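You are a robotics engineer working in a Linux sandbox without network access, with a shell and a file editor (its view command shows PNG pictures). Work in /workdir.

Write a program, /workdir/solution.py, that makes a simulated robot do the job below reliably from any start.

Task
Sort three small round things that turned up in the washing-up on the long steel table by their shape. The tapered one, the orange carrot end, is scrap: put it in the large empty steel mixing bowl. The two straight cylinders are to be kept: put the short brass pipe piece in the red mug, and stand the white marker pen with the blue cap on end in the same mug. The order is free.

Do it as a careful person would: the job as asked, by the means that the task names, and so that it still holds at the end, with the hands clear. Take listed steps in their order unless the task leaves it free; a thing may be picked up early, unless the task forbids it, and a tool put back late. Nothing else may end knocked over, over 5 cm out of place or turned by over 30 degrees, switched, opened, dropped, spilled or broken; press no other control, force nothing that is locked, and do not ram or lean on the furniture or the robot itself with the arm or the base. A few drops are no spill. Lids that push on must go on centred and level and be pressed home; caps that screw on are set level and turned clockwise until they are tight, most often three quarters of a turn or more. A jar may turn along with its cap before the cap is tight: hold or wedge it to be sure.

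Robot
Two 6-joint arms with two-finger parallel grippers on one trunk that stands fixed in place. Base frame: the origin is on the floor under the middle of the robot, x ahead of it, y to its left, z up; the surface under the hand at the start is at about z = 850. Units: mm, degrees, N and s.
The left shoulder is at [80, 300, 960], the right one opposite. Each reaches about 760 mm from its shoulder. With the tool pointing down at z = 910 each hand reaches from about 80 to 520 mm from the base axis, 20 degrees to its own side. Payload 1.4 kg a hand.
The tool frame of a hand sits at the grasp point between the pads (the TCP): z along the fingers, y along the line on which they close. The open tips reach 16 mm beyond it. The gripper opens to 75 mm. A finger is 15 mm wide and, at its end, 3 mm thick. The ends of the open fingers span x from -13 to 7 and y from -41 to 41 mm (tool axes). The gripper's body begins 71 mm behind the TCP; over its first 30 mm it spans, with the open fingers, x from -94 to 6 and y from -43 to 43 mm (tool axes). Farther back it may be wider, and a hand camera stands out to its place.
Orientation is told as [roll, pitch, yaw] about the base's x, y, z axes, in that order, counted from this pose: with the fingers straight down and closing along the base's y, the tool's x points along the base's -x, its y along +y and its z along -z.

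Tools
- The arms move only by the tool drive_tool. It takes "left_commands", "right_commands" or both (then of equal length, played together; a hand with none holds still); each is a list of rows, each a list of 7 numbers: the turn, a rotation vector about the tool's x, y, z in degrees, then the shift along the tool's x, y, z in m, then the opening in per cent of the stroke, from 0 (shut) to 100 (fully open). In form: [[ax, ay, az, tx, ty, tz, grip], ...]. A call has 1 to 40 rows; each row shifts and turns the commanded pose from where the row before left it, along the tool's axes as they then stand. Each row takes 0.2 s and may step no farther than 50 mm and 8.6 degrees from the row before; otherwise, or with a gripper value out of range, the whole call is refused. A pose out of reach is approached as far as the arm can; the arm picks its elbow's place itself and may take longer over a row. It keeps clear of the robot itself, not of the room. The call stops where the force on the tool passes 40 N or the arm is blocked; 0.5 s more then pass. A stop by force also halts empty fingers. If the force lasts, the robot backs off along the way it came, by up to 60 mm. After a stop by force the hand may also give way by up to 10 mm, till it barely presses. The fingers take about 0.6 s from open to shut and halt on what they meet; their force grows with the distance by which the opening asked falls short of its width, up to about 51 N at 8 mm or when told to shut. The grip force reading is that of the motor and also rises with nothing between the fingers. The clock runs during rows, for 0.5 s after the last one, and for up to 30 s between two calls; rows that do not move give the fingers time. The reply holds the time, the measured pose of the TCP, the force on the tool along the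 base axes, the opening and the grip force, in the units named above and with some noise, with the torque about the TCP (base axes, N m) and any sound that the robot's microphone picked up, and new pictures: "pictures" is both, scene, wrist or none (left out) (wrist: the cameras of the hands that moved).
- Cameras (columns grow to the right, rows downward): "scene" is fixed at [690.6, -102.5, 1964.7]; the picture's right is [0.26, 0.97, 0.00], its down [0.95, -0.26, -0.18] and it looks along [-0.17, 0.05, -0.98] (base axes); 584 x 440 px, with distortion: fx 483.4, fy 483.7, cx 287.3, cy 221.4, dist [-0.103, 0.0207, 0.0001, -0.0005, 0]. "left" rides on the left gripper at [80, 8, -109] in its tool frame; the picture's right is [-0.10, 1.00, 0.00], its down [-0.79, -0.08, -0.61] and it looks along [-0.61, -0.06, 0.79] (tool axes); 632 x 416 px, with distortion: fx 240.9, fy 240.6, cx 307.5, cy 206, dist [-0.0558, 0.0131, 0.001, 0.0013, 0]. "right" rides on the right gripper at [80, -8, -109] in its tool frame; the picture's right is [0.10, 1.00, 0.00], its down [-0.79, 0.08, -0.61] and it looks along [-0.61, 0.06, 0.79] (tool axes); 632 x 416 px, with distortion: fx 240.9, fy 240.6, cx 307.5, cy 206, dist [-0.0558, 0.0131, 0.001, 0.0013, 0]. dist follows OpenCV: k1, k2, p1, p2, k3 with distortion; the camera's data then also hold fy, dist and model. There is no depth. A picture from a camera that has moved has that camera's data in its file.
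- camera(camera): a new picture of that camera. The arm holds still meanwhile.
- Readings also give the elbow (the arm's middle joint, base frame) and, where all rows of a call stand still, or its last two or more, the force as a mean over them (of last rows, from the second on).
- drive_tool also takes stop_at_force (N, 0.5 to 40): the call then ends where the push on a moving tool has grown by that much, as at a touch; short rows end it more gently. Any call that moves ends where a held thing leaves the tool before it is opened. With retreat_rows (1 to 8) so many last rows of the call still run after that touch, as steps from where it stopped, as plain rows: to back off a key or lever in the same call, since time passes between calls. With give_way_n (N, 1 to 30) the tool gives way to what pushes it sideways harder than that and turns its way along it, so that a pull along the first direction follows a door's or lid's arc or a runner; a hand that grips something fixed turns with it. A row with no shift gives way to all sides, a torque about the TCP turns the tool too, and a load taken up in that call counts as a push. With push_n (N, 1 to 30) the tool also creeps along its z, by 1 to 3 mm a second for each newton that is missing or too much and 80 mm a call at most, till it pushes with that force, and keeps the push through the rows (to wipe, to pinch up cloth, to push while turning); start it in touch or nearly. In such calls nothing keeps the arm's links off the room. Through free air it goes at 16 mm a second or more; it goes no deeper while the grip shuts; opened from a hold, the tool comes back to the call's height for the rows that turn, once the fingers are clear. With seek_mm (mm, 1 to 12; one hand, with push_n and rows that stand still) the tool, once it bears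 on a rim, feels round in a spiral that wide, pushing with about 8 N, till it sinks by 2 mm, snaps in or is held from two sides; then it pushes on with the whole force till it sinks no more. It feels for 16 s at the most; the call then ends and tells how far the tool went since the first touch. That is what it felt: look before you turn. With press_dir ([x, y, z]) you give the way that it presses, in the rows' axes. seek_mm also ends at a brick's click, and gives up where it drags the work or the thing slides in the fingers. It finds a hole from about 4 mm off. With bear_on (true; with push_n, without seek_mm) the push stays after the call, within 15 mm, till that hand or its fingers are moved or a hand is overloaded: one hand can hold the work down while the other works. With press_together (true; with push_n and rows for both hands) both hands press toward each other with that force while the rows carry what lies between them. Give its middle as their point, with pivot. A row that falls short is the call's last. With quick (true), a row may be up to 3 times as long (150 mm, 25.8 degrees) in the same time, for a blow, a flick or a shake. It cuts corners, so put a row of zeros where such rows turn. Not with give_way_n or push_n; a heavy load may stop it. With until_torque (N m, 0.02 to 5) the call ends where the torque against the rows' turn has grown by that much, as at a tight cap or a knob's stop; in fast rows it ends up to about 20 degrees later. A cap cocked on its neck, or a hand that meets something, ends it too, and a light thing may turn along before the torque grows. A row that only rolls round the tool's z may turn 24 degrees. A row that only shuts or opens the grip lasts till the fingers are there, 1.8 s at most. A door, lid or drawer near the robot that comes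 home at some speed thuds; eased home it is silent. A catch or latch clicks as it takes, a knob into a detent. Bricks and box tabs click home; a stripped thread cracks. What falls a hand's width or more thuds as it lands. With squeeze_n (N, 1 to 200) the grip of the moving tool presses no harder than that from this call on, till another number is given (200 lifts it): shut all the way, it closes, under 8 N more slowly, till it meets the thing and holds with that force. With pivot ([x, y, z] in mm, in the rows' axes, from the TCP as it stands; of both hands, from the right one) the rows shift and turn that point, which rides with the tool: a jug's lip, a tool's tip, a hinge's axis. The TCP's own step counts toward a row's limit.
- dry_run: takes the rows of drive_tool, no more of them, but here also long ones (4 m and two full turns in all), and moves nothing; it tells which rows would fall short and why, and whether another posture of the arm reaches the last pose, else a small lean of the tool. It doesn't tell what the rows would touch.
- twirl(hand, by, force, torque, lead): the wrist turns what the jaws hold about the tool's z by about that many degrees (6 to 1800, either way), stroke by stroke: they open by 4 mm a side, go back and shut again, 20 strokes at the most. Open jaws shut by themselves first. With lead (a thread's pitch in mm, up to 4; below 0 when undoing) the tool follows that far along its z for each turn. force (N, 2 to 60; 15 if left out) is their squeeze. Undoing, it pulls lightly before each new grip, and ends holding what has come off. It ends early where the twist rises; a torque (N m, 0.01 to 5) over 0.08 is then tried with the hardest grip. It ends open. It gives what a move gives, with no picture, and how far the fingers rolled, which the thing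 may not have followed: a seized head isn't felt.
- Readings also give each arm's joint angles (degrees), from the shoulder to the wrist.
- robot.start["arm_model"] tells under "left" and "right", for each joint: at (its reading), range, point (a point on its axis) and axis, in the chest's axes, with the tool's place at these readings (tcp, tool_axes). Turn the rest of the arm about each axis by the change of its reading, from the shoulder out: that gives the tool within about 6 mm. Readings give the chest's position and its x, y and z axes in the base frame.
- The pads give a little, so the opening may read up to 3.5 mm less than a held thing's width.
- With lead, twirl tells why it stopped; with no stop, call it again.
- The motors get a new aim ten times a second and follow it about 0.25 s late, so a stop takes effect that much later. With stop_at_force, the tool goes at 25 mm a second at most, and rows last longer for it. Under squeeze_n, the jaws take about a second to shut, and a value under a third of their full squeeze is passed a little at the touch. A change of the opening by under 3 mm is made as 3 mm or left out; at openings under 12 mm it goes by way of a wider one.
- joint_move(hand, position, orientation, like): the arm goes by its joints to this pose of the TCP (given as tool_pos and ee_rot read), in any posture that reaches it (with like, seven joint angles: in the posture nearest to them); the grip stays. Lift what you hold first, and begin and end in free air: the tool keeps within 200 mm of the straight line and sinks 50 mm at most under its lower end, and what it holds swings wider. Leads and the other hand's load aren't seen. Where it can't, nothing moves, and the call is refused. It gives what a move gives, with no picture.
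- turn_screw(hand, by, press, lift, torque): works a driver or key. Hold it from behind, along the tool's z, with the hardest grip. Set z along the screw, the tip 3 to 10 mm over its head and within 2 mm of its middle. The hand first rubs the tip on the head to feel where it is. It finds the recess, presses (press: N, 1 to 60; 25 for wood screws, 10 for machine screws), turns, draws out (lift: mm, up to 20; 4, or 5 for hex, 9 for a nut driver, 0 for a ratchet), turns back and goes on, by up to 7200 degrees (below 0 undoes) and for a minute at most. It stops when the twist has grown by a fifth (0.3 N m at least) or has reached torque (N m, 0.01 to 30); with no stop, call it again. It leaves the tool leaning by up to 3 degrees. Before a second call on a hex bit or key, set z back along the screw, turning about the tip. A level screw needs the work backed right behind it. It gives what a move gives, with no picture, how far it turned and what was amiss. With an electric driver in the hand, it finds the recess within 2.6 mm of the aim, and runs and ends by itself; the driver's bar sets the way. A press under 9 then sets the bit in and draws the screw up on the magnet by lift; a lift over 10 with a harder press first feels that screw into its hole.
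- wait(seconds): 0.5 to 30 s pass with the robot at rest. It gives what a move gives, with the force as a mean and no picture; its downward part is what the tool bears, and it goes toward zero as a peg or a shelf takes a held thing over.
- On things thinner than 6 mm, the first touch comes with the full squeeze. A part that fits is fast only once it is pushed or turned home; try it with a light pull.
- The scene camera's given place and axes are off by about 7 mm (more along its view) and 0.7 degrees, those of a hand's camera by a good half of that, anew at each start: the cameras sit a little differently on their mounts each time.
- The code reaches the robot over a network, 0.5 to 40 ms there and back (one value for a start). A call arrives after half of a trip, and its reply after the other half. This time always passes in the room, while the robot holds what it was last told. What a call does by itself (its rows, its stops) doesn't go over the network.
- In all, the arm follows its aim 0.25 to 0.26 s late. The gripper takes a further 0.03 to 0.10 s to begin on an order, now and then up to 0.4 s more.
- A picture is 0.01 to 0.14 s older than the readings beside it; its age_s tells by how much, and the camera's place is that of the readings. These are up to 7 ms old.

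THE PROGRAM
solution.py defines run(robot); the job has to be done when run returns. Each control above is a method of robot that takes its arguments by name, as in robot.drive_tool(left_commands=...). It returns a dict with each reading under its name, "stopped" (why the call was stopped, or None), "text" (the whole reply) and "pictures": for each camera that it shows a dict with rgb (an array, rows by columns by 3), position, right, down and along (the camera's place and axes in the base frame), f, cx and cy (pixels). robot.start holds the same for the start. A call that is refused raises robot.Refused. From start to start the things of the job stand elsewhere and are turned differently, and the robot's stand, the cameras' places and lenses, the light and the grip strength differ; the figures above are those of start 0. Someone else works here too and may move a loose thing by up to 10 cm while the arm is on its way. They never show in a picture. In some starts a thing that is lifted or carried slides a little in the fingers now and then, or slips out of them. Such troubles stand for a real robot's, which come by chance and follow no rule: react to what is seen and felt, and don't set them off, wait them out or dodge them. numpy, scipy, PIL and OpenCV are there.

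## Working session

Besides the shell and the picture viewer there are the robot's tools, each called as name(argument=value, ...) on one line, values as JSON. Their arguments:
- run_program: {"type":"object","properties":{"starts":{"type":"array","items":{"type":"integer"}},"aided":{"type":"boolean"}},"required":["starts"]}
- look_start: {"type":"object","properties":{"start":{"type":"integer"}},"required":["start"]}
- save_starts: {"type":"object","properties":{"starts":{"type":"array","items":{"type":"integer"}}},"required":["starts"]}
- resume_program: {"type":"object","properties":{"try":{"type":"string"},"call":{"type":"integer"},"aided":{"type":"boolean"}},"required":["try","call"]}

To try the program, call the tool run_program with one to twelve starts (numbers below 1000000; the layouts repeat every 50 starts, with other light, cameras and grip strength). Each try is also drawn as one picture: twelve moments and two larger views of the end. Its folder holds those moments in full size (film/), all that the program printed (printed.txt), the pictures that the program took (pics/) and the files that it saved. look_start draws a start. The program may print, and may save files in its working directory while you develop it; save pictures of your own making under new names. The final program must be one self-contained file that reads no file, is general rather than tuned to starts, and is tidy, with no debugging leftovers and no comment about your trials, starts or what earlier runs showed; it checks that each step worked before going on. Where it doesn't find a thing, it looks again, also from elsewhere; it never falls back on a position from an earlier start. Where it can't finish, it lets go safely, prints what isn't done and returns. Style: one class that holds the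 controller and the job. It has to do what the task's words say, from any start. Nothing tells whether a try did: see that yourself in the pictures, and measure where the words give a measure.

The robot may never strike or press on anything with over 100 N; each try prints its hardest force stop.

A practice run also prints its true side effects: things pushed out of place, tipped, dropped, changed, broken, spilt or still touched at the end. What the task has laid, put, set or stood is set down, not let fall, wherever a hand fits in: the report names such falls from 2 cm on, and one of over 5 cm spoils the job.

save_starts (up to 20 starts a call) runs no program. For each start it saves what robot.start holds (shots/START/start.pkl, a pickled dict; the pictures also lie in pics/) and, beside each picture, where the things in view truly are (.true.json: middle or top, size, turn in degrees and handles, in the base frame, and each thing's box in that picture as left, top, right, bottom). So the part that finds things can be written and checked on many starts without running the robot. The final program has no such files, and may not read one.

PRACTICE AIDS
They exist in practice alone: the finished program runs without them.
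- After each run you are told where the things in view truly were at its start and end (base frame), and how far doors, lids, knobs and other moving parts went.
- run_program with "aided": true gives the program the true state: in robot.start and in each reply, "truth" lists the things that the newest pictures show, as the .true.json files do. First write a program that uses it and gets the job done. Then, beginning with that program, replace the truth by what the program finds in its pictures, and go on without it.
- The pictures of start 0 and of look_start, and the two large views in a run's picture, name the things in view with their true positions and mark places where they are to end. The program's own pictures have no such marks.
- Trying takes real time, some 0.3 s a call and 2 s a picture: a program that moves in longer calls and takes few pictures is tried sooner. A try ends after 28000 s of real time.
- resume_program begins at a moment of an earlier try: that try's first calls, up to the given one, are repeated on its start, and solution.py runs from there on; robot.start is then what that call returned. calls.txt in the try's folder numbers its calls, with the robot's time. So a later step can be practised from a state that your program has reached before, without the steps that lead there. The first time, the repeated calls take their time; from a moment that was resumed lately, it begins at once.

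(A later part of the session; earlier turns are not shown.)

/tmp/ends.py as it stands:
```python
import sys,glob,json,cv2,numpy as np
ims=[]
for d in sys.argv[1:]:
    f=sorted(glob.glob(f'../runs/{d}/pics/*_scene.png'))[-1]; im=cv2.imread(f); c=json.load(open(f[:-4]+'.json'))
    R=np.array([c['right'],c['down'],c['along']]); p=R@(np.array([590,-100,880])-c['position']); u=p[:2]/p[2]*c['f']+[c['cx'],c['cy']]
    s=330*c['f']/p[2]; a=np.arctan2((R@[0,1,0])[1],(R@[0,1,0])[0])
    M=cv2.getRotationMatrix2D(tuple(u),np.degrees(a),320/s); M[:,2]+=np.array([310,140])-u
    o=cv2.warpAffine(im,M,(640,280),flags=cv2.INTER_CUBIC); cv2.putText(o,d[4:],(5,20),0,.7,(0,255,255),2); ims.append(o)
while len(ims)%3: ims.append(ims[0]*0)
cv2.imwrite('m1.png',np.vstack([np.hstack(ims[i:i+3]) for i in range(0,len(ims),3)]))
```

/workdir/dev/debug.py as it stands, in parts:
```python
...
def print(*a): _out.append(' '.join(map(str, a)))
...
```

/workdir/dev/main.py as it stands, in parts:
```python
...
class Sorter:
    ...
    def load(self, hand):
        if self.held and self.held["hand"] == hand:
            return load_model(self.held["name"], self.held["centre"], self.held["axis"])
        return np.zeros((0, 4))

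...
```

run_program(starts=[301,305,308,313,316,321,326,329,334,338,343,349])

```text
start 301: the program ran to its end; ended at 434 s after 211 calls; force stops 0; side effects: none; picture: runs/040_start301/film.png
truly, at the start (base frame, mm): carrot end middle [598.0, 11.0, 867.0], turned 7.0 degrees; large mixing bowl middle [558.0, -225.0, 908.0], turned -90.0 degrees; brass nipple middle [489.0, 77.0, 870.0], turned 77.0 degrees; mug middle [575.0, 132.0, 896.0], turned -104.0 degrees; marker pen middle [582.0, 255.0, 859.0], turned 150.0 degrees; long tongs middle [494.0, -577.0, 863.0], turned -77.0 degrees; tongs arm middle [543.0, -590.0, 860.0], turned to -0.0 degrees (shut 0.0, open 14.0); griddle turner middle [573.0, -595.0, 996.0], turned -75.0 degrees; sanitiser spray middle [550.0, 670.0, 985.0], turned 0.0 degrees; serving spoon middle [650.0, -522.0, 993.0], turned 136.0 degrees; serving spoon middle [634.0, -557.0, 1000.0], turned 119.0 degrees; stemmed glass middle [715.0, -405.0, 918.0], turned -90.0 degrees; serving spoon middle [687.0, -499.0, 1004.0], turned 99.0 degrees; tall steel pot middle [691.0, -549.0, 950.0], turned -90.0 degrees; serving spoon middle [658.0, -584.0, 997.0], turned 92.0 degrees
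truly, at the end (base frame, mm): carrot end middle [600.0, -211.0, 871.0], turned 23.0 degrees; large mixing bowl middle [558.0, -225.0, 908.0], turned -90.0 degrees; brass nipple middle [590.0, 146.0, 877.0], turned 117.0 degrees; mug middle [576.0, 133.0, 896.0], turned -104.0 degrees; marker pen middle [560.0, 155.0, 924.0], turned -49.0 degrees; griddle turner middle [573.0, -595.0, 996.0], turned -75.0 degrees; serving spoon middle [634.0, -557.0, 1000.0], turned 119.0 degrees; serving spoon middle [650.0, -522.0, 993.0], turned 136.0 degrees; sanitiser spray middle [550.0, 670.0, 985.0], turned 0.0 degrees; serving spoon middle [658.0, -584.0, 997.0], turned 92.0 degrees; long tongs middle [494.0, -577.0, 863.0], turned -77.0 degrees; serving spoon middle [687.0, -499.0, 1004.0], turned 99.0 degrees; tongs arm middle [543.0, -590.0, 860.0], turned to -0.0 degrees (shut 0.0, open 14.0); serving spoon middle [685.0, -607.0, 1000.0], turned -66.0 degrees; serving spoon middle [699.0, -525.0, 983.0], turned 75.0 degrees; serving spoon middle [722.0, -594.0, 996.0], turned -10.0 degrees
truly, parts that move: tongs arm turns from 0 (shut) to 14 (open) degrees: -0 at the start, -0 to -0 on the way, -0 at the end; sanitiser spray trigger turns from 0 (shut) to 20 (open) degrees: -0 at the start, -0 to -0 on the way, -0 at the end

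start 305: the program ran to its end; ended at 476 s after 228 calls; force stops 0; side effects: none; picture: runs/040_start305/film.png
truly, at the start (base frame, mm): carrot end middle [515.0, 35.0, 867.0], turned 120.0 degrees; large mixing bowl middle [608.0, -225.0, 908.0], turned -90.0 degrees; brass nipple middle [617.0, 143.0, 870.0], turned 171.0 degrees; mug middle [669.0, 47.0, 896.0], turned 8.0 degrees; marker pen middle [557.0, 257.0, 859.0], turned 171.0 degrees; long tongs middle [544.0, -577.0, 863.0], turned -77.0 degrees; tongs arm middle [593.0, -590.0, 860.0], turned to -0.0 degrees (shut 0.0, open 14.0); sanitiser spray middle [600.0, 670.0, 985.0], turned 0.0 degrees; griddle turner middle [623.0, -595.0, 996.0], turned -75.0 degrees
truly, at the end (base frame, mm): carrot end middle [608.0, -223.0, 871.0], turned 101.0 degrees; large mixing bowl middle [608.0, -225.0, 908.0], turned -90.0 degrees; brass nipple middle [667.0, 44.0, 877.0], turned 178.0 degrees; mug middle [670.0, 47.0, 896.0], turned 7.0 degrees; marker pen middle [633.0, 43.0, 924.0], turned 91.0 degrees; griddle turner middle [623.0, -595.0, 996.0], turned -75.0 degrees; serving spoon middle [684.0, -557.0, 1000.0], turned 119.0 degrees; long tongs middle [544.0, -577.0, 863.0], turned -77.0 degrees; serving spoon middle [700.0, -522.0, 993.0], turned 136.0 degrees; sanitiser spray middle [600.0, 670.0, 985.0], turned 0.0 degrees; serving spoon middle [708.0, -584.0, 997.0], turned 92.0 degrees; tongs arm middle [593.0, -590.0, 860.0], turned to -0.0 degrees (shut 0.0, open 14.0); serving spoon middle [737.0, -499.0, 1004.0], turned 99.0 degrees; serving spoon middle [735.0, -607.0, 1000.0], turned -65.0 degrees; serving spoon middle [749.0, -525.0, 983.0], turned 75.0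 degrees; table fork middle [617.0, -815.0, 970.0], turned 103.0 degrees
truly, parts that move: tongs arm turns from 0 (shut) to 14 (open) degrees: -0 at the start, -0 to -0 on the way, -0 at the end; sanitiser spray trigger turns from 0 (shut) to 20 (open) degrees: -0 at the start, -0 to -0 on the way, -0 at the end
Setback: the left hand is held up

start 308: the program ran to its end; ended at 396 s after 183 calls; force stops 0; side effects: none; picture: runs/040_start308/film.png
truly, at the start (base frame, mm): carrot end middle [495.0, 77.0, 867.0], turned -57.0 degrees; large mixing bowl middle [558.0, -276.0, 908.0], turned -90.0 degrees; brass nipple middle [511.0, 0.0, 870.0], turned -53.0 degrees; mug middle [621.0, 56.0, 896.0], turned 96.0 degrees; marker pen middle [549.0, 234.0, 859.0], turned -120.0 degrees; stemmed glass middle [715.0, -455.0, 918.0], turned -90.0 degrees; brass stand middle [762.0, -195.0, 970.0], turned -82.0 degrees; long tongs middle [494.0, -627.0, 863.0], turned -77.0 degrees; table spoon middle [820.0, -305.0, 1000.0], turned -110.0 degrees; serving spoon middle [687.0, -549.0, 1004.0], turned 99.0 degrees; table fork middle [820.0, -316.0, 986.0], turned -96.0 degrees; tongs arm middle [543.0, -640.0, 860.0], turned to -0.0 degrees (shut 0.0, open 14.0); serving spoon middle [650.0, -572.0, 993.0], turned 136.0 degrees; table fork middle [811.0, -352.0, 1004.0], turned -68.0 degrees; griddle turner middle [573.0, -645.0, 996.0], turned -75.0 degrees; table spoon middle [827.0, -348.0, 959.0], turned -65.0 degrees
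truly, at the end (base frame, mm): carrot end middle [557.0, -274.0, 871.0], turned -93.0 degrees; large mixing bowl middle [558.0, -276.0, 908.0], turned -90.0 degrees; brass nipple middle [634.0, 36.0, 877.0], turned 1.0 degrees; mug middle [619.0, 57.0, 896.0], turned 96.0 degrees; marker pen middle [601.0, 45.0, 924.0], turned -119.0 degrees; griddle turner middle [573.0, -645.0, 996.0], turned -75.0 degrees; serving spoon middle [634.0, -607.0, 1000.0], turned 119.0 degrees; sanitiser spray middle [550.0, 620.0, 985.0], turned 0.0 degrees; serving spoon middle [650.0, -572.0, 993.0], turned 136.0 degrees; serving spoon middle [658.0, -634.0, 997.0], turned 92.0 degrees; serving spoon middle [687.0, -549.0, 1004.0], turned 99.0 degrees; long tongs middle [494.0, -627.0, 863.0], turned -77.0 degrees; tongs arm middle [543.0, -640.0, 860.0], turned to -0.0 degrees (shut 0.0, open 14.0); serving spoon middle [699.0, -575.0, 983.0], turned 75.0 degrees; serving spoon middle [685.0, -657.0, 1000.0], turned -65.0 degrees; serving spoon middle [722.0, -644.0, 996.0], turned -10.0 degrees
truly, parts that move: tongs arm turns from 0 (shut) to 14 (open) degrees: -0 at the start, -0 to -0 on the way, -0 at the end; sanitiser spray trigger turns from 0 (shut) to 20 (open) degrees: -0 at the start, -0 to -0 on the way, -0 at the end

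start 313: the program ran to its end; ended at 379 s after 175 calls; force stops 0; side effects: none; picture: runs/040_start313/film.png
truly, at the start (base frame, mm): carrot end middle [478.0, 30.0, 867.0], turned 78.0 degrees; large mixing bowl middle [558.0, -225.0, 908.0], turned -90.0 degrees; brass nipple middle [489.0, 104.0, 870.0], turned 128.0 degrees; mug middle [616.0, 79.0, 896.0], turned 170.0 degrees; marker pen middle [585.0, 288.0, 859.0], turned 141.0 degrees; long tongs middle [494.0, -577.0, 863.0], turned -77.0 degrees; tongs arm middle [543.0, -590.0, 860.0], turned to -0.0 degrees (shut 0.0, open 14.0); griddle turner middle [573.0, -595.0, 996.0], turned -75.0 degrees; sanitiser spray middle [550.0, 670.0, 985.0], turned 0.0 degrees; serving spoon middle [650.0, -522.0, 993.0], turned 136.0 degrees; serving spoon middle [634.0, -557.0, 1000.0], turned 119.0 degrees; stemmed glass middle [715.0, -405.0, 918.0], turned -90.0 degrees; serving spoon middle [687.0, -499.0, 1004.0], turned 99.0 degrees; tall steel pot middle [691.0, -549.0, 950.0], turned -90.0 degrees; serving spoon middle [658.0, -584.0, 997.0], turned 92.0 degrees
truly, at the end (base frame, mm): carrot end middle [562.0, -222.0, 871.0], turned 42.0 degrees; large mixing bowl middle [558.0, -225.0, 908.0], turned -90.0 degrees; brass nipple middle [640.0, 75.0, 877.0], turned 168.0 degrees; mug middle [617.0, 79.0, 896.0], turned 170.0 degrees; marker pen middle [614.0, 74.0, 924.0], turned 146.0 degrees; griddle turner middle [573.0, -595.0, 996.0], turned -75.0 degrees; serving spoon middle [634.0, -557.0, 1000.0], turned 119.0 degrees; serving spoon middle [650.0, -522.0, 993.0], turned 136.0 degrees; serving spoon middle [658.0, -584.0, 997.0], turned 92.0 degrees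; long tongs middle [494.0, -577.0, 863.0], turned -77.0 degrees; sanitiser spray middle [550.0, 670.0, 985.0], turned 0.0 degrees; serving spoon middle [687.0, -499.0, 1004.0], turned 99.0 degrees; tongs arm middle [543.0, -590.0, 860.0], turned to -0.0 degrees (shut 0.0, open 14.0); serving spoon middle [685.0, -607.0, 1000.0], turned -66.0 degrees; serving spoon middle [699.0, -525.0, 983.0], turned 75.0 degrees; serving spoon middle [722.0, -594.0, 996.0], turned -10.0 degrees
truly, parts that move: tongs arm turns from 0 (shut) to 14 (open) degrees: -0 at the start, -0 to -0 on the way, -0 at the end; sanitiser spray trigger turns from 0 (shut) to 20 (open) degrees: -0 at the start, -0 to -0 on the way, -0 at the end

start 316: the program ran to its end; ended at 368 s after 182 calls; force stops 0; side effects: none; picture: runs/040_start316/film.png
truly, at the start (base frame, mm): carrot end middle [528.0, -25.0, 867.0], turned 142.0 degrees; large mixing bowl middle [608.0, -275.0, 908.0], turned -90.0 degrees; brass nipple middle [524.0, 104.0, 870.0], turned 166.0 degrees; mug middle [664.0, -11.0, 896.0], turned -159.0 degrees; marker pen middle [555.0, 263.0, 859.0], turned -50.0 degrees; sanitiser spray middle [600.0, 620.0, 985.0], turned 0.0 degrees; long tongs middle [544.0, -627.0, 863.0], turned -77.0 degrees; tongs arm middle [593.0, -640.0, 860.0], turned to -0.0 degrees (shut 0.0, open 14.0)
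truly, at the end (base frame, mm): carrot end middle [612.0, -274.0, 871.0], turned 128.0 degrees; large mixing bowl middle [608.0, -275.0, 908.0], turned -90.0 degrees; brass nipple middle [686.0, -12.0, 877.0], turned -179.0 degrees; mug middle [655.0, -21.0, 896.0], turned -163.0 degrees; marker pen middle [655.0, -24.0, 923.0], turned 4.0 degrees; griddle turner middle [623.0, -645.0, 996.0], turned -75.0 degrees; serving spoon middle [684.0, -607.0, 1000.0], turned 119.0 degrees; sanitiser spray middle [600.0, 620.0, 985.0], turned 0.0 degrees; serving spoon middle [700.0, -572.0, 993.0], turned 136.0 degrees; long tongs middle [544.0, -627.0, 863.0], turned -77.0 degrees; serving spoon middle [708.0, -634.0, 997.0], turned 92.0 degrees; serving spoon middle [737.0, -549.0, 1004.0], turned 99.0 degrees; tongs arm middle [593.0, -640.0, 860.0], turned to -0.0 degrees (shut 0.0, open 14.0); serving spoon middle [749.0, -575.0, 983.0], turned 75.0 degrees; serving spoon middle [735.0, -657.0, 1000.0], turned -65.0 degrees; tall steel pot middle [741.0, -599.0, 950.0], turned -90.0 degrees
truly, parts that move: tongs arm turns from 0 (shut) to 14 (open) degrees: -0 at the start, -0 to -0 on the way, -0 at the end; sanitiser spray trigger turns from 0 (shut) to 20 (open) degrees: -0 at the start, -0 to -0 on the way, -0 at the end

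start 321: the program ran to its end; ended at 392 s after 203 calls; force stops 0; side effects: none; picture: runs/040_start321/film.png
truly, at the start (base frame, mm): carrot end middle [499.0, -69.0, 867.0], turned -70.0 degrees; large mixing bowl middle [558.0, -325.0, 908.0], turned -90.0 degrees; brass nipple middle [540.0, 47.0, 870.0], turned 25.0 degrees; mug middle [627.0, -50.0, 896.0], turned -173.0 degrees; marker pen middle [598.0, 169.0, 859.0], turned 94.0 degrees; brass stand middle [762.0, -245.0, 970.0], turned -82.0 degrees; stemmed glass middle [715.0, -505.0, 918.0], turned -90.0 degrees; sanitiser spray middle [550.0, 570.0, 985.0], turned 0.0 degrees; table spoon middle [820.0, -355.0, 1000.0], turned -110.0 degrees; table fork middle [820.0, -366.0, 986.0], turned -96.0 degrees; teaspoon middle [815.0, -391.0, 971.0], turned -86.0 degrees; sanitiser spray trigger middle [513.0, 570.0, 1075.0], turned to -0.0 degrees (shut 0.0, open 20.0); table fork middle [811.0, -402.0, 1004.0], turned -68.0 degrees; table spoon middle [827.0, -398.0, 959.0], turned -65.0 degrees; serving spoon middle [687.0, -599.0, 1004.0], turned 99.0 degrees; teaspoon middle [829.0, -411.0, 990.0], turned -63.0 degrees
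truly, at the end (base frame, mm): carrot end middle [556.0, -327.0, 871.0], turned -87.0 degrees; large mixing bowl middle [558.0, -325.0, 908.0], turned -90.0 degrees; brass nipple middle [658.0, -46.0, 877.0], turned 49.0 degrees; mug middle [626.0, -52.0, 896.0], turned -175.0 degrees; marker pen middle [625.0, -59.0, 924.0], turned -92.0 degrees; sanitiser spray trigger middle [513.0, 570.0, 1075.0], turned to -0.0 degrees (shut 0.0, open 20.0); sanitiser spray middle [550.0, 570.0, 985.0], turned 0.0 degrees; griddle turner middle [573.0, -695.0, 996.0], turned -75.0 degrees; serving spoon middle [634.0, -657.0, 1000.0], turned 119.0 degrees; serving spoon middle [650.0, -622.0, 993.0], turned 136.0 degrees; serving spoon middle [687.0, -599.0, 1004.0], turned 99.0 degrees; serving spoon middle [658.0, -684.0, 997.0], turned 92.0 degrees; long tongs middle [494.0, -677.0, 863.0], turned -77.0 degrees; serving spoon middle [699.0, -625.0, 983.0], turned 75.0 degrees; tongs arm middle [543.0, -690.0, 860.0], turned to -0.0 degrees (shut 0.0, open 14.0); serving spoon middle [685.0, -707.0, 1000.0], turned -66.0 degrees
truly, parts that move: sanitiser spray trigger turns from 0 (shut) to 20 (open) degrees: -0 at the start, -0 to -0 on the way, -0 at the end; tongs arm turns from 0 (shut) to 14 (open) degrees: -0 at the start, -0 to -0 on the way, -0 at the end

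start 326: the program ran to its end; ended at 474 s after 225 calls; force stops 0; side effects: none; picture: runs/040_start326/film.png
truly, at the start (base frame, mm): carrot end middle [593.0, 85.0, 867.0], turned 78.0 degrees; large mixing bowl middle [608.0, -225.0, 908.0], turned -90.0 degrees; brass nipple middle [516.0, 96.0, 870.0], turned 50.0 degrees; mug middle [693.0, 67.0, 896.0], turned 99.0 degrees; marker pen middle [629.0, 204.0, 859.0], turned 1.0 degrees; long tongs middle [544.0, -577.0, 863.0], turned -77.0 degrees; tongs arm middle [593.0, -590.0, 860.0], turned to -0.0 degrees (shut 0.0, open 14.0); sanitiser spray middle [600.0, 670.0, 985.0], turned 0.0 degrees; griddle turner middle [623.0, -595.0, 996.0], turned -75.0 degrees
truly, at the end (base frame, mm): carrot end middle [658.0, -215.0, 871.0], turned 78.0 degrees; large mixing bowl middle [608.0, -225.0, 908.0], turned -90.0 degrees; brass nipple middle [709.0, 47.0, 877.0], turned 97.0 degrees; mug middle [693.0, 67.0, 896.0], turned 100.0 degrees; marker pen middle [679.0, 61.0, 924.0], turned 172.0 degrees; griddle turner middle [623.0, -595.0, 996.0], turned -75.0 degrees; serving spoon middle [684.0, -557.0, 1000.0], turned 119.0 degrees; long tongs middle [544.0, -577.0, 863.0], turned -77.0 degrees; serving spoon middle [700.0, -522.0, 993.0], turned 136.0 degrees; serving spoon middle [708.0, -584.0, 997.0], turned 92.0 degrees; tongs arm middle [593.0, -590.0, 860.0], turned to -0.0 degrees (shut 0.0, open 14.0); serving spoon middle [737.0, -499.0, 1004.0], turned 99.0 degrees; serving spoon middle [735.0, -607.0, 1000.0], turned -66.0 degrees; serving spoon middle [749.0, -525.0, 983.0], turned 75.0 degrees; table fork middle [617.0, -815.0, 970.0], turned 103.0 degrees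; serving spoon middle [677.0, -717.0, 1014.0], turned -77.0 degrees
truly, parts that move: tongs arm turns from 0 (shut) to 14 (open) degrees: -0 at the start, -0 to -0 on the way, -0 at the end; sanitiser spray trigger turns from 0 (shut) to 20 (open) degrees: -0 at the start, -0 to -0 on the way, -0 at the end
Setback: the pipe has moved

start 329: the program ran to its end; ended at 399 s after 189 calls; force stops 0; side effects: none; picture: runs/040_start329/film.png
truly, at the start (base frame, mm): carrot end middle [524.0, -29.0, 867.0], turned 29.0 degrees; large mixing bowl middle [558.0, -275.0, 908.0], turned -90.0 degrees; brass nipple middle [609.0, 135.0, 870.0], turned -99.0 degrees; mug middle [619.0, -5.0, 896.0], turned -99.0 degrees; marker pen middle [542.0, 252.0, 859.0], turned 124.0 degrees; stemmed glass middle [715.0, -455.0, 918.0], turned -90.0 degrees; brass stand middle [762.0, -195.0, 970.0], turned -82.0 degrees; long tongs middle [494.0, -627.0, 863.0], turned -77.0 degrees; teaspoon middle [815.0, -341.0, 971.0], turned -86.0 degrees; serving spoon middle [687.0, -549.0, 1004.0], turned 99.0 degrees; table spoon middle [820.0, -305.0, 1000.0], turned -110.0 degrees; table fork middle [820.0, -316.0, 986.0], turned -96.0 degrees; tongs arm middle [543.0, -640.0, 860.0], turned to -0.0 degrees (shut 0.0, open 14.0); serving spoon middle [650.0, -572.0, 993.0], turned 136.0 degrees; table fork middle [811.0, -352.0, 1004.0], turned -68.0 degrees; griddle turner middle [573.0, -645.0, 996.0], turned -75.0 degrees
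truly, at the end (base frame, mm): carrot end middle [609.0, -262.0, 871.0], turned 78.0 degrees; large mixing bowl middle [558.0, -275.0, 908.0], turned -90.0 degrees; brass nipple middle [637.0, 14.0, 877.0], turned -75.0 degrees; mug middle [619.0, -5.0, 896.0], turned -99.0 degrees; marker pen middle [605.0, 3.0, 923.0], turned -10.0 degrees; griddle turner middle [573.0, -645.0, 996.0], turned -75.0 degrees; serving spoon middle [634.0, -607.0, 1000.0], turned 119.0 degrees; sanitiser spray middle [550.0, 620.0, 985.0], turned 0.0 degrees; serving spoon middle [650.0, -572.0, 993.0], turned 136.0 degrees; serving spoon middle [658.0, -634.0, 997.0], turned 92.0 degrees; serving spoon middle [687.0, -549.0, 1004.0], turned 99.0 degrees; long tongs middle [494.0, -627.0, 863.0], turned -77.0 degrees; serving spoon middle [699.0, -575.0, 983.0], turned 75.0 degrees; tongs arm middle [543.0, -640.0, 860.0], turned to -0.0 degrees (shut 0.0, open 14.0); serving spoon middle [685.0, -657.0, 1000.0], turned -66.0 degrees; serving spoon middle [722.0, -644.0, 996.0], turned -10.0 degrees
truly, parts that move: tongs arm turns from 0 (shut) to 14 (open) degrees: -0 at the start, -0 to -0 on the way, -0 at the end; sanitiser spray trigger turns from 0 (shut) to 20 (open) degrees: -0 at the start, -0 to -0 on the way, -0 at the end
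Setback: the pipe has moved

start 334: the program ran to its end; ended at 441 s after 221 calls; force stops 0; side effects: none; picture: runs/040_start334/film.png
truly, at the start (base frame, mm): carrot end middle [577.0, 22.0, 867.0], turned -116.0 degrees; large mixing bowl middle [608.0, -275.0, 908.0], turned -90.0 degrees; brass nipple middle [578.0, 115.0, 870.0], turned -173.0 degrees; mug middle [695.0, 41.0, 896.0], turned -83.0 degrees; marker pen middle [659.0, 241.0, 859.0], turned -88.0 degrees; sanitiser spray middle [600.0, 620.0, 985.0], turned 0.0 degrees; long tongs middle [544.0, -627.0, 863.0], turned -77.0 degrees; tongs arm middle [593.0, -640.0, 860.0], turned to -0.0 degrees (shut 0.0, open 14.0)
truly, at the end (base frame, mm): carrot end middle [597.0, -275.0, 871.0], turned -159.0 degrees; large mixing bowl middle [608.0, -275.0, 908.0], turned -90.0 degrees; brass nipple middle [702.0, 56.0, 877.0], turned -120.0 degrees; mug middle [691.0, 43.0, 896.0], turned -81.0 degrees; marker pen middle [669.0, 67.0, 923.0], turned -90.0 degrees; griddle turner middle [623.0, -645.0, 996.0], turned -75.0 degrees; serving spoon middle [684.0, -607.0, 1000.0], turned 119.0 degrees; serving spoon middle [700.0, -572.0, 993.0], turned 136.0 degrees; long tongs middle [544.0, -627.0, 863.0], turned -77.0 degrees; serving spoon middle [708.0, -634.0, 997.0], turned 92.0 degrees; serving spoon middle [737.0, -549.0, 1004.0], turned 99.0 degrees; tongs arm middle [593.0, -640.0, 860.0], turned to -0.0 degrees (shut 0.0, open 14.0); serving spoon middle [749.0, -575.0, 983.0], turned 75.0 degrees; serving spoon middle [735.0, -657.0, 1000.0], turned -66.0 degrees; serving spoon middle [772.0, -644.0, 996.0], turned -10.0 degrees; tall steel pot middle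 [741.0, -599.0, 950.0], turned -90.0 degrees
truly, parts that move: tongs arm turns from 0 (shut) to 14 (open) degrees: -0 at the start, -0 to -0 on the way, -0 at the end; sanitiser spray trigger turns from 0 (shut) to 20 (open) degrees: -0 at the start, -0 to -0 on the way, -0 at the end

start 338: the program ran to its end; ended at 465 s after 222 calls; force stops 0; side effects: none; picture: runs/040_start338/film.png
truly, at the start (base frame, mm): carrot end middle [523.0, -25.0, 867.0], turned -11.0 degrees; large mixing bowl middle [608.0, -275.0, 908.0], turned -90.0 degrees; brass nipple middle [557.0, 118.0, 870.0], turned -147.0 degrees; mug middle [640.0, 14.0, 896.0], turned -87.0 degrees; marker pen middle [635.0, 209.0, 859.0], turned 82.0 degrees; sanitiser spray middle [600.0, 620.0, 985.0], turned 0.0 degrees; long tongs middle [544.0, -627.0, 863.0], turned -77.0 degrees; tongs arm middle [593.0, -640.0, 860.0], turned to -0.0 degrees (shut 0.0, open 14.0)
truly, at the end (base frame, mm): carrot end middle [605.0, -273.0, 871.0], turned -16.0 degrees; large mixing bowl middle [608.0, -275.0, 908.0], turned -90.0 degrees; brass nipple middle [651.0, 28.0, 877.0], turned -151.0 degrees; mug middle [639.0, 15.0, 896.0], turned -89.0 degrees; marker pen middle [619.0, 34.0, 924.0], turned 91.0 degrees; sanitiser spray middle [600.0, 620.0, 985.0], turned 0.0 degrees; griddle turner middle [623.0, -645.0, 996.0], turned -75.0 degrees; serving spoon middle [684.0, -607.0, 1000.0], turned 119.0 degrees; serving spoon middle [700.0, -572.0, 993.0], turned 136.0 degrees; long tongs middle [544.0, -627.0, 863.0], turned -77.0 degrees; serving spoon middle [708.0, -634.0, 997.0], turned 92.0 degrees; serving spoon middle [737.0, -549.0, 1004.0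], turned 99.0 degrees; tongs arm middle [593.0, -640.0, 860.0], turned to -0.0 degrees (shut 0.0, open 14.0); serving spoon middle [749.0, -575.0, 983.0], turned 75.0 degrees; serving spoon middle [735.0, -657.0, 1000.0], turned -66.0 degrees; serving spoon middle [772.0, -644.0, 996.0], turned -10.0 degrees
truly, parts that move: tongs arm turns from 0 (shut) to 14 (open) degrees: -0 at the start, -0 to -0 on the way, -0 at the end; sanitiser spray trigger turns from 0 (shut) to 20 (open) degrees: -0 at the start, -0 to -0 on the way, -0 at the end
Setback: the pipe has moved

start 343: the program ran to its end; ended at 445 s after 216 calls; force stops 0; side effects: none; picture: runs/040_start343/film.png
truly, at the start (base frame, mm): carrot end middle [547.0, 38.0, 867.0], turned 176.0 degrees; large mixing bowl middle [558.0, -225.0, 908.0], turned -90.0 degrees; brass nipple middle [488.0, 166.0, 870.0], turned -123.0 degrees; mug middle [630.0, 82.0, 896.0], turned 85.0 degrees; marker pen middle [594.0, 361.0, 859.0], turned 9.0 degrees; long tongs middle [494.0, -577.0, 863.0], turned -77.0 degrees; tongs arm middle [543.0, -590.0, 860.0], turned to -0.0 degrees (shut 0.0, open 14.0); griddle turner middle [573.0, -595.0, 996.0], turned -75.0 degrees; sanitiser spray middle [550.0, 670.0, 985.0], turned 0.0 degrees; serving spoon middle [650.0, -522.0, 993.0], turned 136.0 degrees; serving spoon middle [634.0, -557.0, 1000.0], turned 119.0 degrees; stemmed glass middle [715.0, -405.0, 918.0], turned -90.0 degrees; serving spoon middle [687.0, -499.0, 1004.0], turned 99.0 degrees; tall steel pot middle [691.0, -549.0, 950.0], turned -90.0 degrees; serving spoon middle [658.0, -584.0, 997.0], turned 92.0 degrees
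truly, at the end (base frame, mm): carrot end middle [558.0, -229.0, 871.0], turned -177.0 degrees; large mixing bowl middle [558.0, -225.0, 908.0], turned -90.0 degrees; brass nipple middle [637.0, 60.0, 877.0], turned -66.0 degrees; mug middle [628.0, 83.0, 896.0], turned 84.0 degrees; marker pen middle [609.0, 75.0, 924.0], turned 121.0 degrees; griddle turner middle [573.0, -595.0, 996.0], turned -75.0 degrees; serving spoon middle [634.0, -557.0, 1000.0], turned 119.0 degrees; serving spoon middle [650.0, -522.0, 993.0], turned 136.0 degrees; sanitiser spray middle [550.0, 670.0, 985.0], turned 0.0 degrees; serving spoon middle [658.0, -584.0, 997.0], turned 92.0 degrees; long tongs middle [494.0, -577.0, 863.0], turned -77.0 degrees; serving spoon middle [687.0, -499.0, 1004.0], turned 99.0 degrees; serving spoon middle [685.0, -607.0, 1000.0], turned -66.0 degrees; serving spoon middle [699.0, -525.0, 983.0], turned 75.0 degrees; serving spoon middle [722.0, -594.0, 996.0], turned -10.0 degrees; table fork middle [567.0, -815.0, 970.0], turned 103.0 degrees
truly, parts that move: tongs arm turns from 0 (shut) to 14 (open) degrees: -0 at the start, -0 to -0 on the way, -0 at the end; sanitiser spray trigger turns from 0 (shut) to 20 (open) degrees: -0 at the start, -0 to -0 on the way, -0 at the end

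start 349: the program ran to its end; ended at 1097 s after 494 calls; force stops 0; side effects: none; picture: runs/040_start349/film.png
truly, at the start (base frame, mm): carrot end middle [478.0, -5.0, 867.0], turned 28.0 degrees; large mixing bowl middle [558.0, -325.0, 908.0], turned -90.0 degrees; brass nipple middle [529.0, 41.0, 870.0], turned -100.0 degrees; mug middle [617.0, -30.0, 896.0], turned -69.0 degrees; marker pen middle [611.0, 202.0, 859.0], turned 150.0 degrees; brass stand middle [762.0, -245.0, 970.0], turned -82.0 degrees; stemmed glass middle [715.0, -505.0, 918.0], turned -90.0 degrees; sanitiser spray middle [550.0, 570.0, 985.0], turned 0.0 degrees; sanitiser spray trigger middle [513.0, 570.0, 1075.0], turned to -0.0 degrees (shut 0.0, open 20.0); table spoon middle [820.0, -355.0, 1000.0], turned -110.0 degrees; table fork middle [820.0, -366.0, 986.0], turned -96.0 degrees; teaspoon middle [815.0, -391.0, 971.0], turned -86.0 degrees; table fork middle [811.0, -402.0, 1004.0], turned -68.0 degrees; table spoon middle [827.0, -398.0, 959.0], turned -65.0 degrees; serving spoon middle [687.0, -599.0, 1004.0], turned 99.0 degrees; teaspoon middle [829.0, -411.0, 990.0], turned -63.0 degrees
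truly, at the end (base frame, mm): carrot end middle [553.0, -317.0, 871.0], turned -36.0 degrees; large mixing bowl middle [558.0, -325.0, 908.0], turned -90.0 degrees; brass nipple middle [618.0, -4.0, 877.0], turned -144.0 degrees; mug middle [617.0, -28.0, 896.0], turned -68.0 degrees; marker pen middle [595.0, -9.0, 922.0], turned 126.0 degrees; sanitiser spray trigger middle [513.0, 570.0, 1075.0], turned to -0.0 degrees (shut 0.0, open 20.0); sanitiser spray middle [550.0, 570.0, 985.0], turned 0.0 degrees; griddle turner middle [573.0, -695.0, 996.0], turned -75.0 degrees; serving spoon middle [634.0, -657.0, 1000.0], turned 119.0 degrees; serving spoon middle [650.0, -622.0, 993.0], turned 136.0 degrees; serving spoon middle [687.0, -599.0, 1004.0], turned 99.0 degrees; serving spoon middle [658.0, -684.0, 997.0], turned 92.0 degrees; long tongs middle [494.0, -677.0, 863.0], turned -77.0 degrees; serving spoon middle [699.0, -625.0, 983.0], turned 75.0 degrees; tongs arm middle [543.0, -690.0, 860.0], turned to -0.0 degrees (shut 0.0, open 14.0); serving spoon middle [685.0, -707.0, 1000.0], turned -66.0 degrees
truly, parts that move: sanitiser spray trigger turns from 0 (shut) to 20 (open) degrees: -0 at the start, -0 to -0 on the way, -0 at the end; tongs arm turns from 0 (shut) to 14 (open) degrees: -0 at the start, -0 to -0 on the way, -0 at the end
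Setback: the pipe has moved
Setback: a move of the right arm ended early (stopped in row 4 (right hand): the held thing left the tool; the commanded pose is now the measured one)
Setback: a move of the left arm ended early (stopped in row 4 (left hand): the held thing left the tool; the commanded pose is now the measured one)
Setback: the pipe has moved
Setback: the left hand is held up
Setback: the left hand is held up
Setback: the left hand is held up
Setback: the left hand is held up
Setback: the left hand is held up
```

```bash
cd /workdir/dev; python3 - <<'E'
import numpy as np
R={301:((600,-211),(558,-225),(590,146),(576,133,-104),(560,155,924),(575,132)),305:((608,-223),(608,-225),(667,44),(670,47,7),(633,43,924),(669,47)),
308:((557,-274),(558,-276),(634,36),(619,57,96),(601,45,924),(621,56)),313:((562,-222),(558,-225),(640,75),(617,79,170),(614,74,924),(616,79)),
316:((612,-274),(608,-275),(686,-12),(655,-21,-163),(655,-24,923),(664,-11)),321:((556,-327),(558,-325),(658,-46),(626,-52,-175),(625,-59,924),(627,-50)),
326:((658,-215),(608,-225),(709,47),(693,67,100),(679,61,924),(693,67)),329:((609,-262),(558,-275),(637,14),(619,-5,-99),(605,3,923),(619,-5)),
334:((597,-275),(608,-275),(702,56),(691,43,-81),(669,67,923),(695,41)),338:((605,-273),(608,-275),(651,28),(639,15,-89),(619,34,924),(640,14)),
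343:((558,-229),(558,-225),(637,60),(628,83,84),(609,75,924),(630,82)),349:((553,-317),(558,-325),(618,-4),(617,-28,-68),(595,-9,922),(617,-30))}
d=lambda a,b:round(float(np.hypot(a[0]-b[0],a[1]-b[1])))
for s,(c,b,p,m,pen,m0) in R.items():
    ax=np.array(m[:2])-17*np.array([np.cos(np.radians(m[2])),np.sin(np.radians(m[2]))])
    print(s,'carrot-bowl',d(c,b),'pipe-axis',d(p,ax),'pen-axis',d(pen,ax),'pen z',pen[2],'mug moved',d(m,m0))
E
PYTHONPATH=.:$PYTHONPATH python3 /tmp/ends.py ../runs/040_start*; ls ../runs/040_start349/pics | wc -l; cut -c1-110 ../runs/040_start349/calls.txt | sed -n '1,3p'
```

```text
301 carrot-bowl 44 pipe-axis 10 pen-axis 21 pen z 924 mug moved 1
305 carrot-bowl 2 pipe-axis 14 pen-axis 20 pen z 924 mug moved 1
308 carrot-bowl 2 pipe-axis 14 pen-axis 20 pen z 924 mug moved 2
313 carrot-bowl 5 pipe-axis 6 pen-axis 20 pen z 924 mug moved 1
316 carrot-bowl 4 pipe-axis 15 pen-axis 18 pen z 923 mug moved 13
321 carrot-bowl 3 pipe-axis 16 pen-axis 20 pen z 924 mug moved 2
326 carrot-bowl 51 pipe-axis 13 pen-axis 20 pen z 924 mug moved 0
329 carrot-bowl 53 pipe-axis 15 pen-axis 19 pen z 923 mug moved 0
334 carrot-bowl 11 pipe-axis 14 pen-axis 21 pen z 923 mug moved 4
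338 carrot-bowl 4 pipe-axis 13 pen-axis 20 pen z 924 mug moved 1
343 carrot-bowl 4 pipe-axis 12 pen-axis 19 pen z 924 mug moved 2
349 carrot-bowl 9 pipe-axis 11 pen-axis 16 pen z 922 mug moved 2
204
1 2.4 s drive_tool
2 3.7 s drive_tool
3 5.0 s drive_tool
```

View /workdir/dev/m1.png

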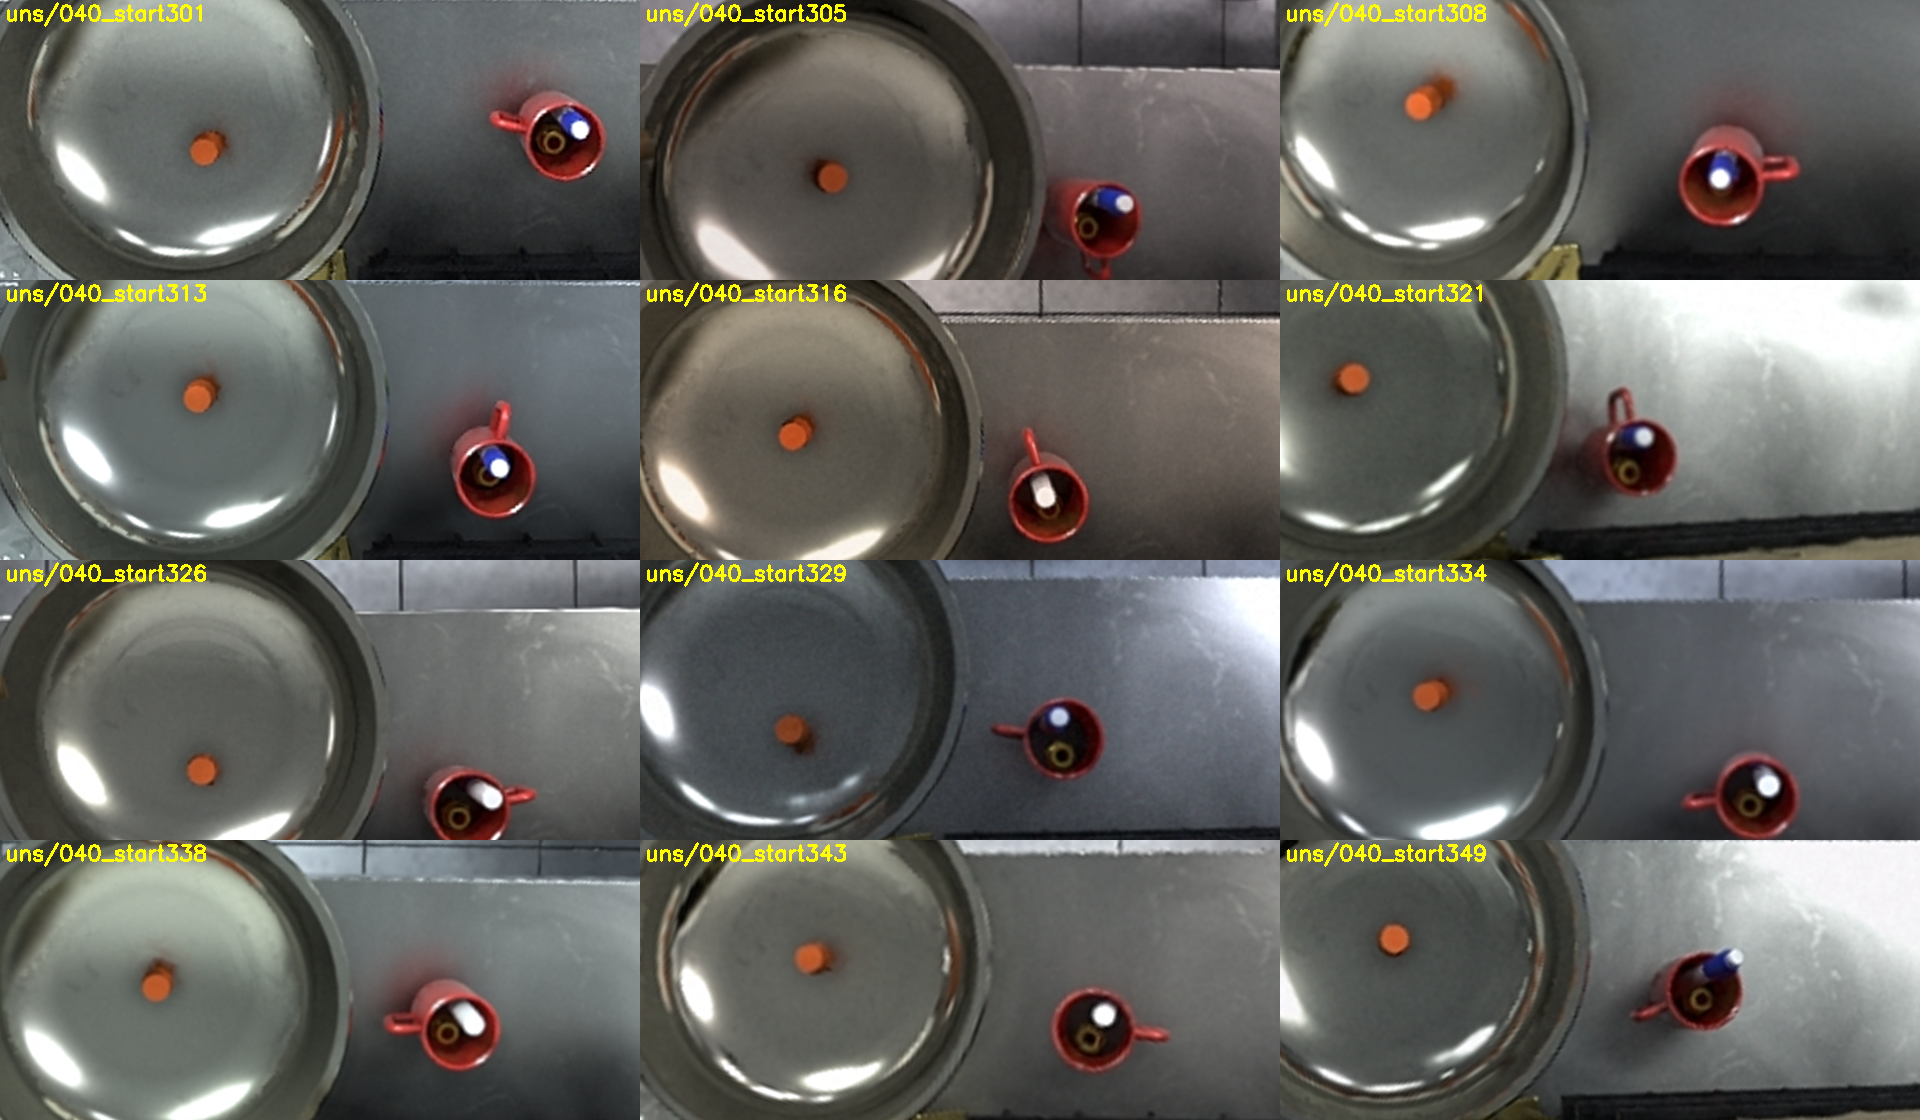

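View /workdir/runs/040_start349/film.png

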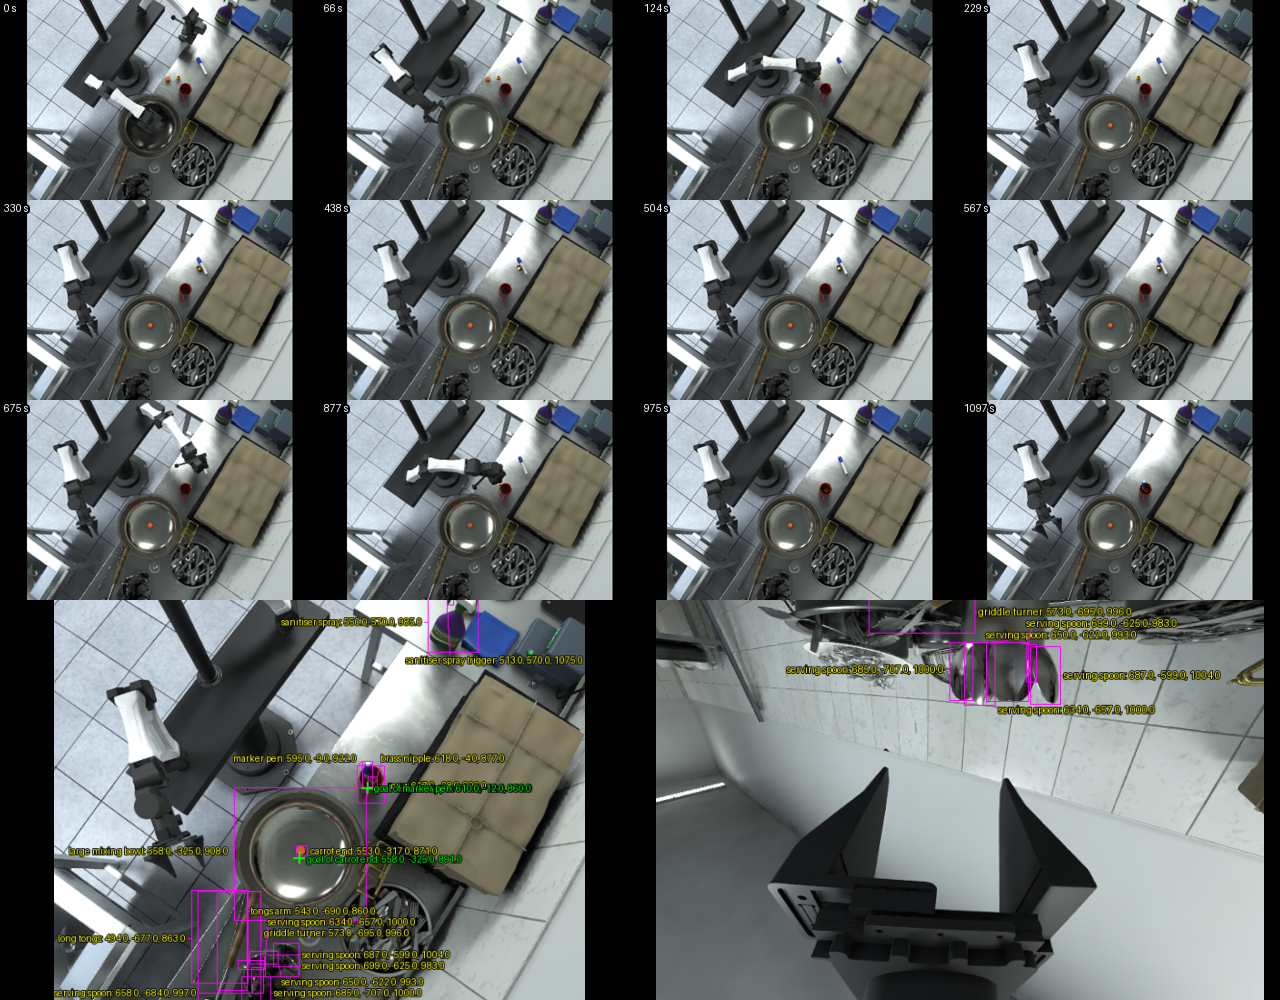

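```bash
cd /workdir/runs/040_start349; ls pics | grep png | tr '\n' ' '; echo; awk '$4!="drive_tool"{printf "%s:%s:%s ", $1,$2,substr($4,1,3)}' calls.txt; echo; ls ../040_start305/pics | grep png | tr '\n' ' '; awk '$4!="drive_tool"{printf "%s:%s:%s ", $1,$2,substr($4,1,3)}' ../040_start305/calls.txt
```

```text
000_left.png 000_right.png 000_scene.png 025_scene.png 027_right.png 029_right.png 033_right.png 040_left.png 042_left.png 046_left.png 051_scene.png 059_right.png 062_right.png 066_right.png 067_scene.png 076_scene.png 082_right.png 088_right.png 091_right.png 099_right.png 104_right.png 105_scene.png 110_right.png 111_scene.png 129_scene.png 135_right.png 143_right.png 148_right.png 160_scene.png 164_left.png 169_left.png 172_left.png 178_left.png 184_scene.png 189_left.png 190_scene.png 194_left.png 195_scene.png 198_left.png 199_scene.png 207_scene.png 213_left.png 214_scene.png 218_left.png 219_scene.png 232_scene.png 238_left.png 239_scene.png 242_left.png 243_scene.png 255_scene.png 261_left.png 262_scene.png 266_left.png 267_scene.png 278_scene.png 284_left.png 289_left.png 290_scene.png 303_scene.png 308_left.png 315_left.png 318_left.png 321_left.png 329_left.png 333_left.png 337_left.png 349_scene.png 354_left.png 359_left.png 360_scene.png 364_left.png 370_left.png 373_left.png 377_left.png 390_scene.png 395_right.png 398_right.png 401_right.png 409_right.png 414_right.png 417_right.png 418_scene.png 433_scene.png 438_left.png 443_left.png 446_left.png 462_scene.png 467_left.png 472_left.png 476_left.png 485_left.png 497_left.png 501_right.png 505_left.png 506_right.png 510_left.png 511_right.png 515_left.png 516_right.png 521_right.png 534_scene.png 
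16:26.8:joi 19:37.3:joi 20:37.3:cam 22:39.9:cam 24:41.4:cam 27:55.8:cam 30:69.8:joi 32:71.1:cam 34:72.6:cam 37:82.9:cam 40:94.6:joi 41:94.6:cam 46:116.8:cam 49:120.3:cam 52:123.7:cam 53:124.9:cam 60:144.6:joi 61:144.6:cam 66:163.7:cam 71:169.4:cam 74:172.8:cam 81:182.1:cam 85:194.0:cam 86:194.3:cam 91:200.0:cam 92:200.3:cam 107:229.1:joi 108:229.1:cam 113:248.7:cam 120:255.8:cam 125:261.1:cam 134:286.8:joi 135:286.8:cam 139:301.0:cam 143:305.9:cam 146:309.4:cam 152:317.2:cam 156:330.5:joi 157:330.5:cam 162:344.8:cam 163:345.6:cam 167:350.0:cam 168:350.9:cam 171:353.9:cam 172:354.7:cam 179:370.6:joi 180:370.6:cam 185:406.8:cam 186:407.3:cam 190:411.7:cam 191:412.2:cam 202:438.8:joi 203:438.8:cam 208:473.0:cam 209:473.5:cam 212:476.5:cam 213:477.0:cam 223:503.8:joi 224:503.8:cam 229:536.3:cam 230:536.8:cam 234:540.7:cam 235:541.2:cam 245:567.3:joi 246:567.3:cam 251:606.4:cam 256:611.7:cam 257:613.2:cam 269:640.2:joi 270:640.3:cam 275:670.5:cam 281:687.6:cam 284:691.0:cam 287:694.6:cam 295:704.5:cam 298:715.2:cam 302:719.5:cam 313:743.7:joi 314:743.7:cam 319:774.9:cam 324:780.0:cam 325:781.0:cam 329:784.9:cam 335:792.7:cam 338:798.8:cam 342:803.1:cam 353:827.1:joi 354:827.1:cam 359:851.7:cam 362:854.9:cam 365:858.1:cam 373:867.5:cam 377:881.5:cam 380:884.9:cam 381:887.4:cam 395:916.7:joi 396:916.7:cam 401:936.2:cam 406:943.9:cam 409:947.0:cam 423:975.0:joi 424:975.0:cam 429:993.5:cam 434:1000.3:cam 438:1004.8:cam 447:1013.6:cam 458:1027.0:cam 462:1038.1:cam 466:1054.7:cam 467:1055.0:cam 471:1058.9:cam 472:1059.4:cam 476:1063.3:cam 477:1063.8:cam 482:1069.0:cam 490:1086.6:joi 493:1096.8:joi 494:1096.8:cam 
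000_left.png 000_right.png 000_scene.png 027_scene.png 029_right.png 031_right.png 035_right.png 042_left.png 044_left.png 048_left.png 053_scene.png 061_right.png 064_right.png 070_right.png 071_scene.png 077_right.png 082_right.png 083_scene.png 088_right.png 089_scene.png 107_scene.png 112_left.png 115_left.png 118_left.png 124_left.png 128_left.png 132_left.png 146_scene.png 152_left.png 164_scene.png 169_left.png 173_left.png 177_left.png 184_left.png 188_left.png 191_left.png 205_scene.png 210_left.png 214_left.png 218_left.png 223_left.png 228_right.png 232_left.png 233_right.png 238_left.png 239_right.png 242_left.png 243_right.png 249_right.png 262_scene.png 18:29.4:joi 20:36.3:joi 21:36.3:cam 23:39.1:cam 25:40.5:cam 28:54.7:cam 31:69.8:joi 33:71.3:cam 35:72.8:cam 38:84.2:cam 41:96.6:joi 42:96.7:cam 47:117.5:cam 50:121.0:cam 55:126.3:cam 56:127.5:cam 61:134.7:cam 65:148.4:cam 66:148.8:cam 71:154.6:cam 72:154.8:cam 87:184.9:joi 88:184.9:cam 92:197.4:cam 95:200.9:cam 98:204.3:cam 103:211.1:cam 106:220.8:cam 110:225.5:cam 121:251.5:joi 122:251.5:cam 127:268.5:cam 137:291.6:joi 138:291.7:cam 142:307.6:cam 146:312.0:cam 150:316.6:cam 156:324.6:cam 160:338.4:cam 163:341.4:cam 174:366.9:joi 175:366.9:cam 180:385.4:cam 183:388.7:cam 187:393.0:cam 192:399.5:cam 196:414.6:cam 200:429.6:cam 201:429.9:cam 205:433.9:cam 206:434.2:cam 209:437.2:cam 210:437.8:cam 216:444.0:cam 224:461.7:joi 227:475.5:joi 228:475.5:cam 
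```

```bash
cd /workdir/runs/040_start349/pics; python3 - <<'E'
import cv2,numpy as np
ims=[]
for n in ['189_left','198_left','213_left','218_left','238_left','242_left','261_left','266_left','284_left','289_left','318_left','321_left']:
    im=cv2.imread(n+'.png')[60:400,120:500].copy(); cv2.putText(im,n,(5,20),0,.7,(0,255,255),2); ims.append(im)
cv2.imwrite('/workdir/dev/m1.png',np.vstack([np.hstack(ims[i:i+4]) for i in (0,4,8)]))
im=cv2.imread('../../040_start305/pics/152_left.png'); cv2.imwrite('/workdir/dev/m2.png',im)
E
python3 -c "
import json;print(json.load(open('218_left.json')))" | cut -c1-600
```

```text
{'position': [603.5, 176.3, 1015.9], 'right': [0.7655, -0.6433, -0.0151], 'down': [-0.6362, -0.7601, 0.1325], 'along': [-0.0966, -0.0919, -0.9911], 'f': 240.9, 'cx': 307.5, 'cy': 206.0, 'fy': 240.6, 'dist': [-0.0558, 0.0131, 0.001, 0.0013, 0], 'model': 'radial', 'age_s': 0.026}
```

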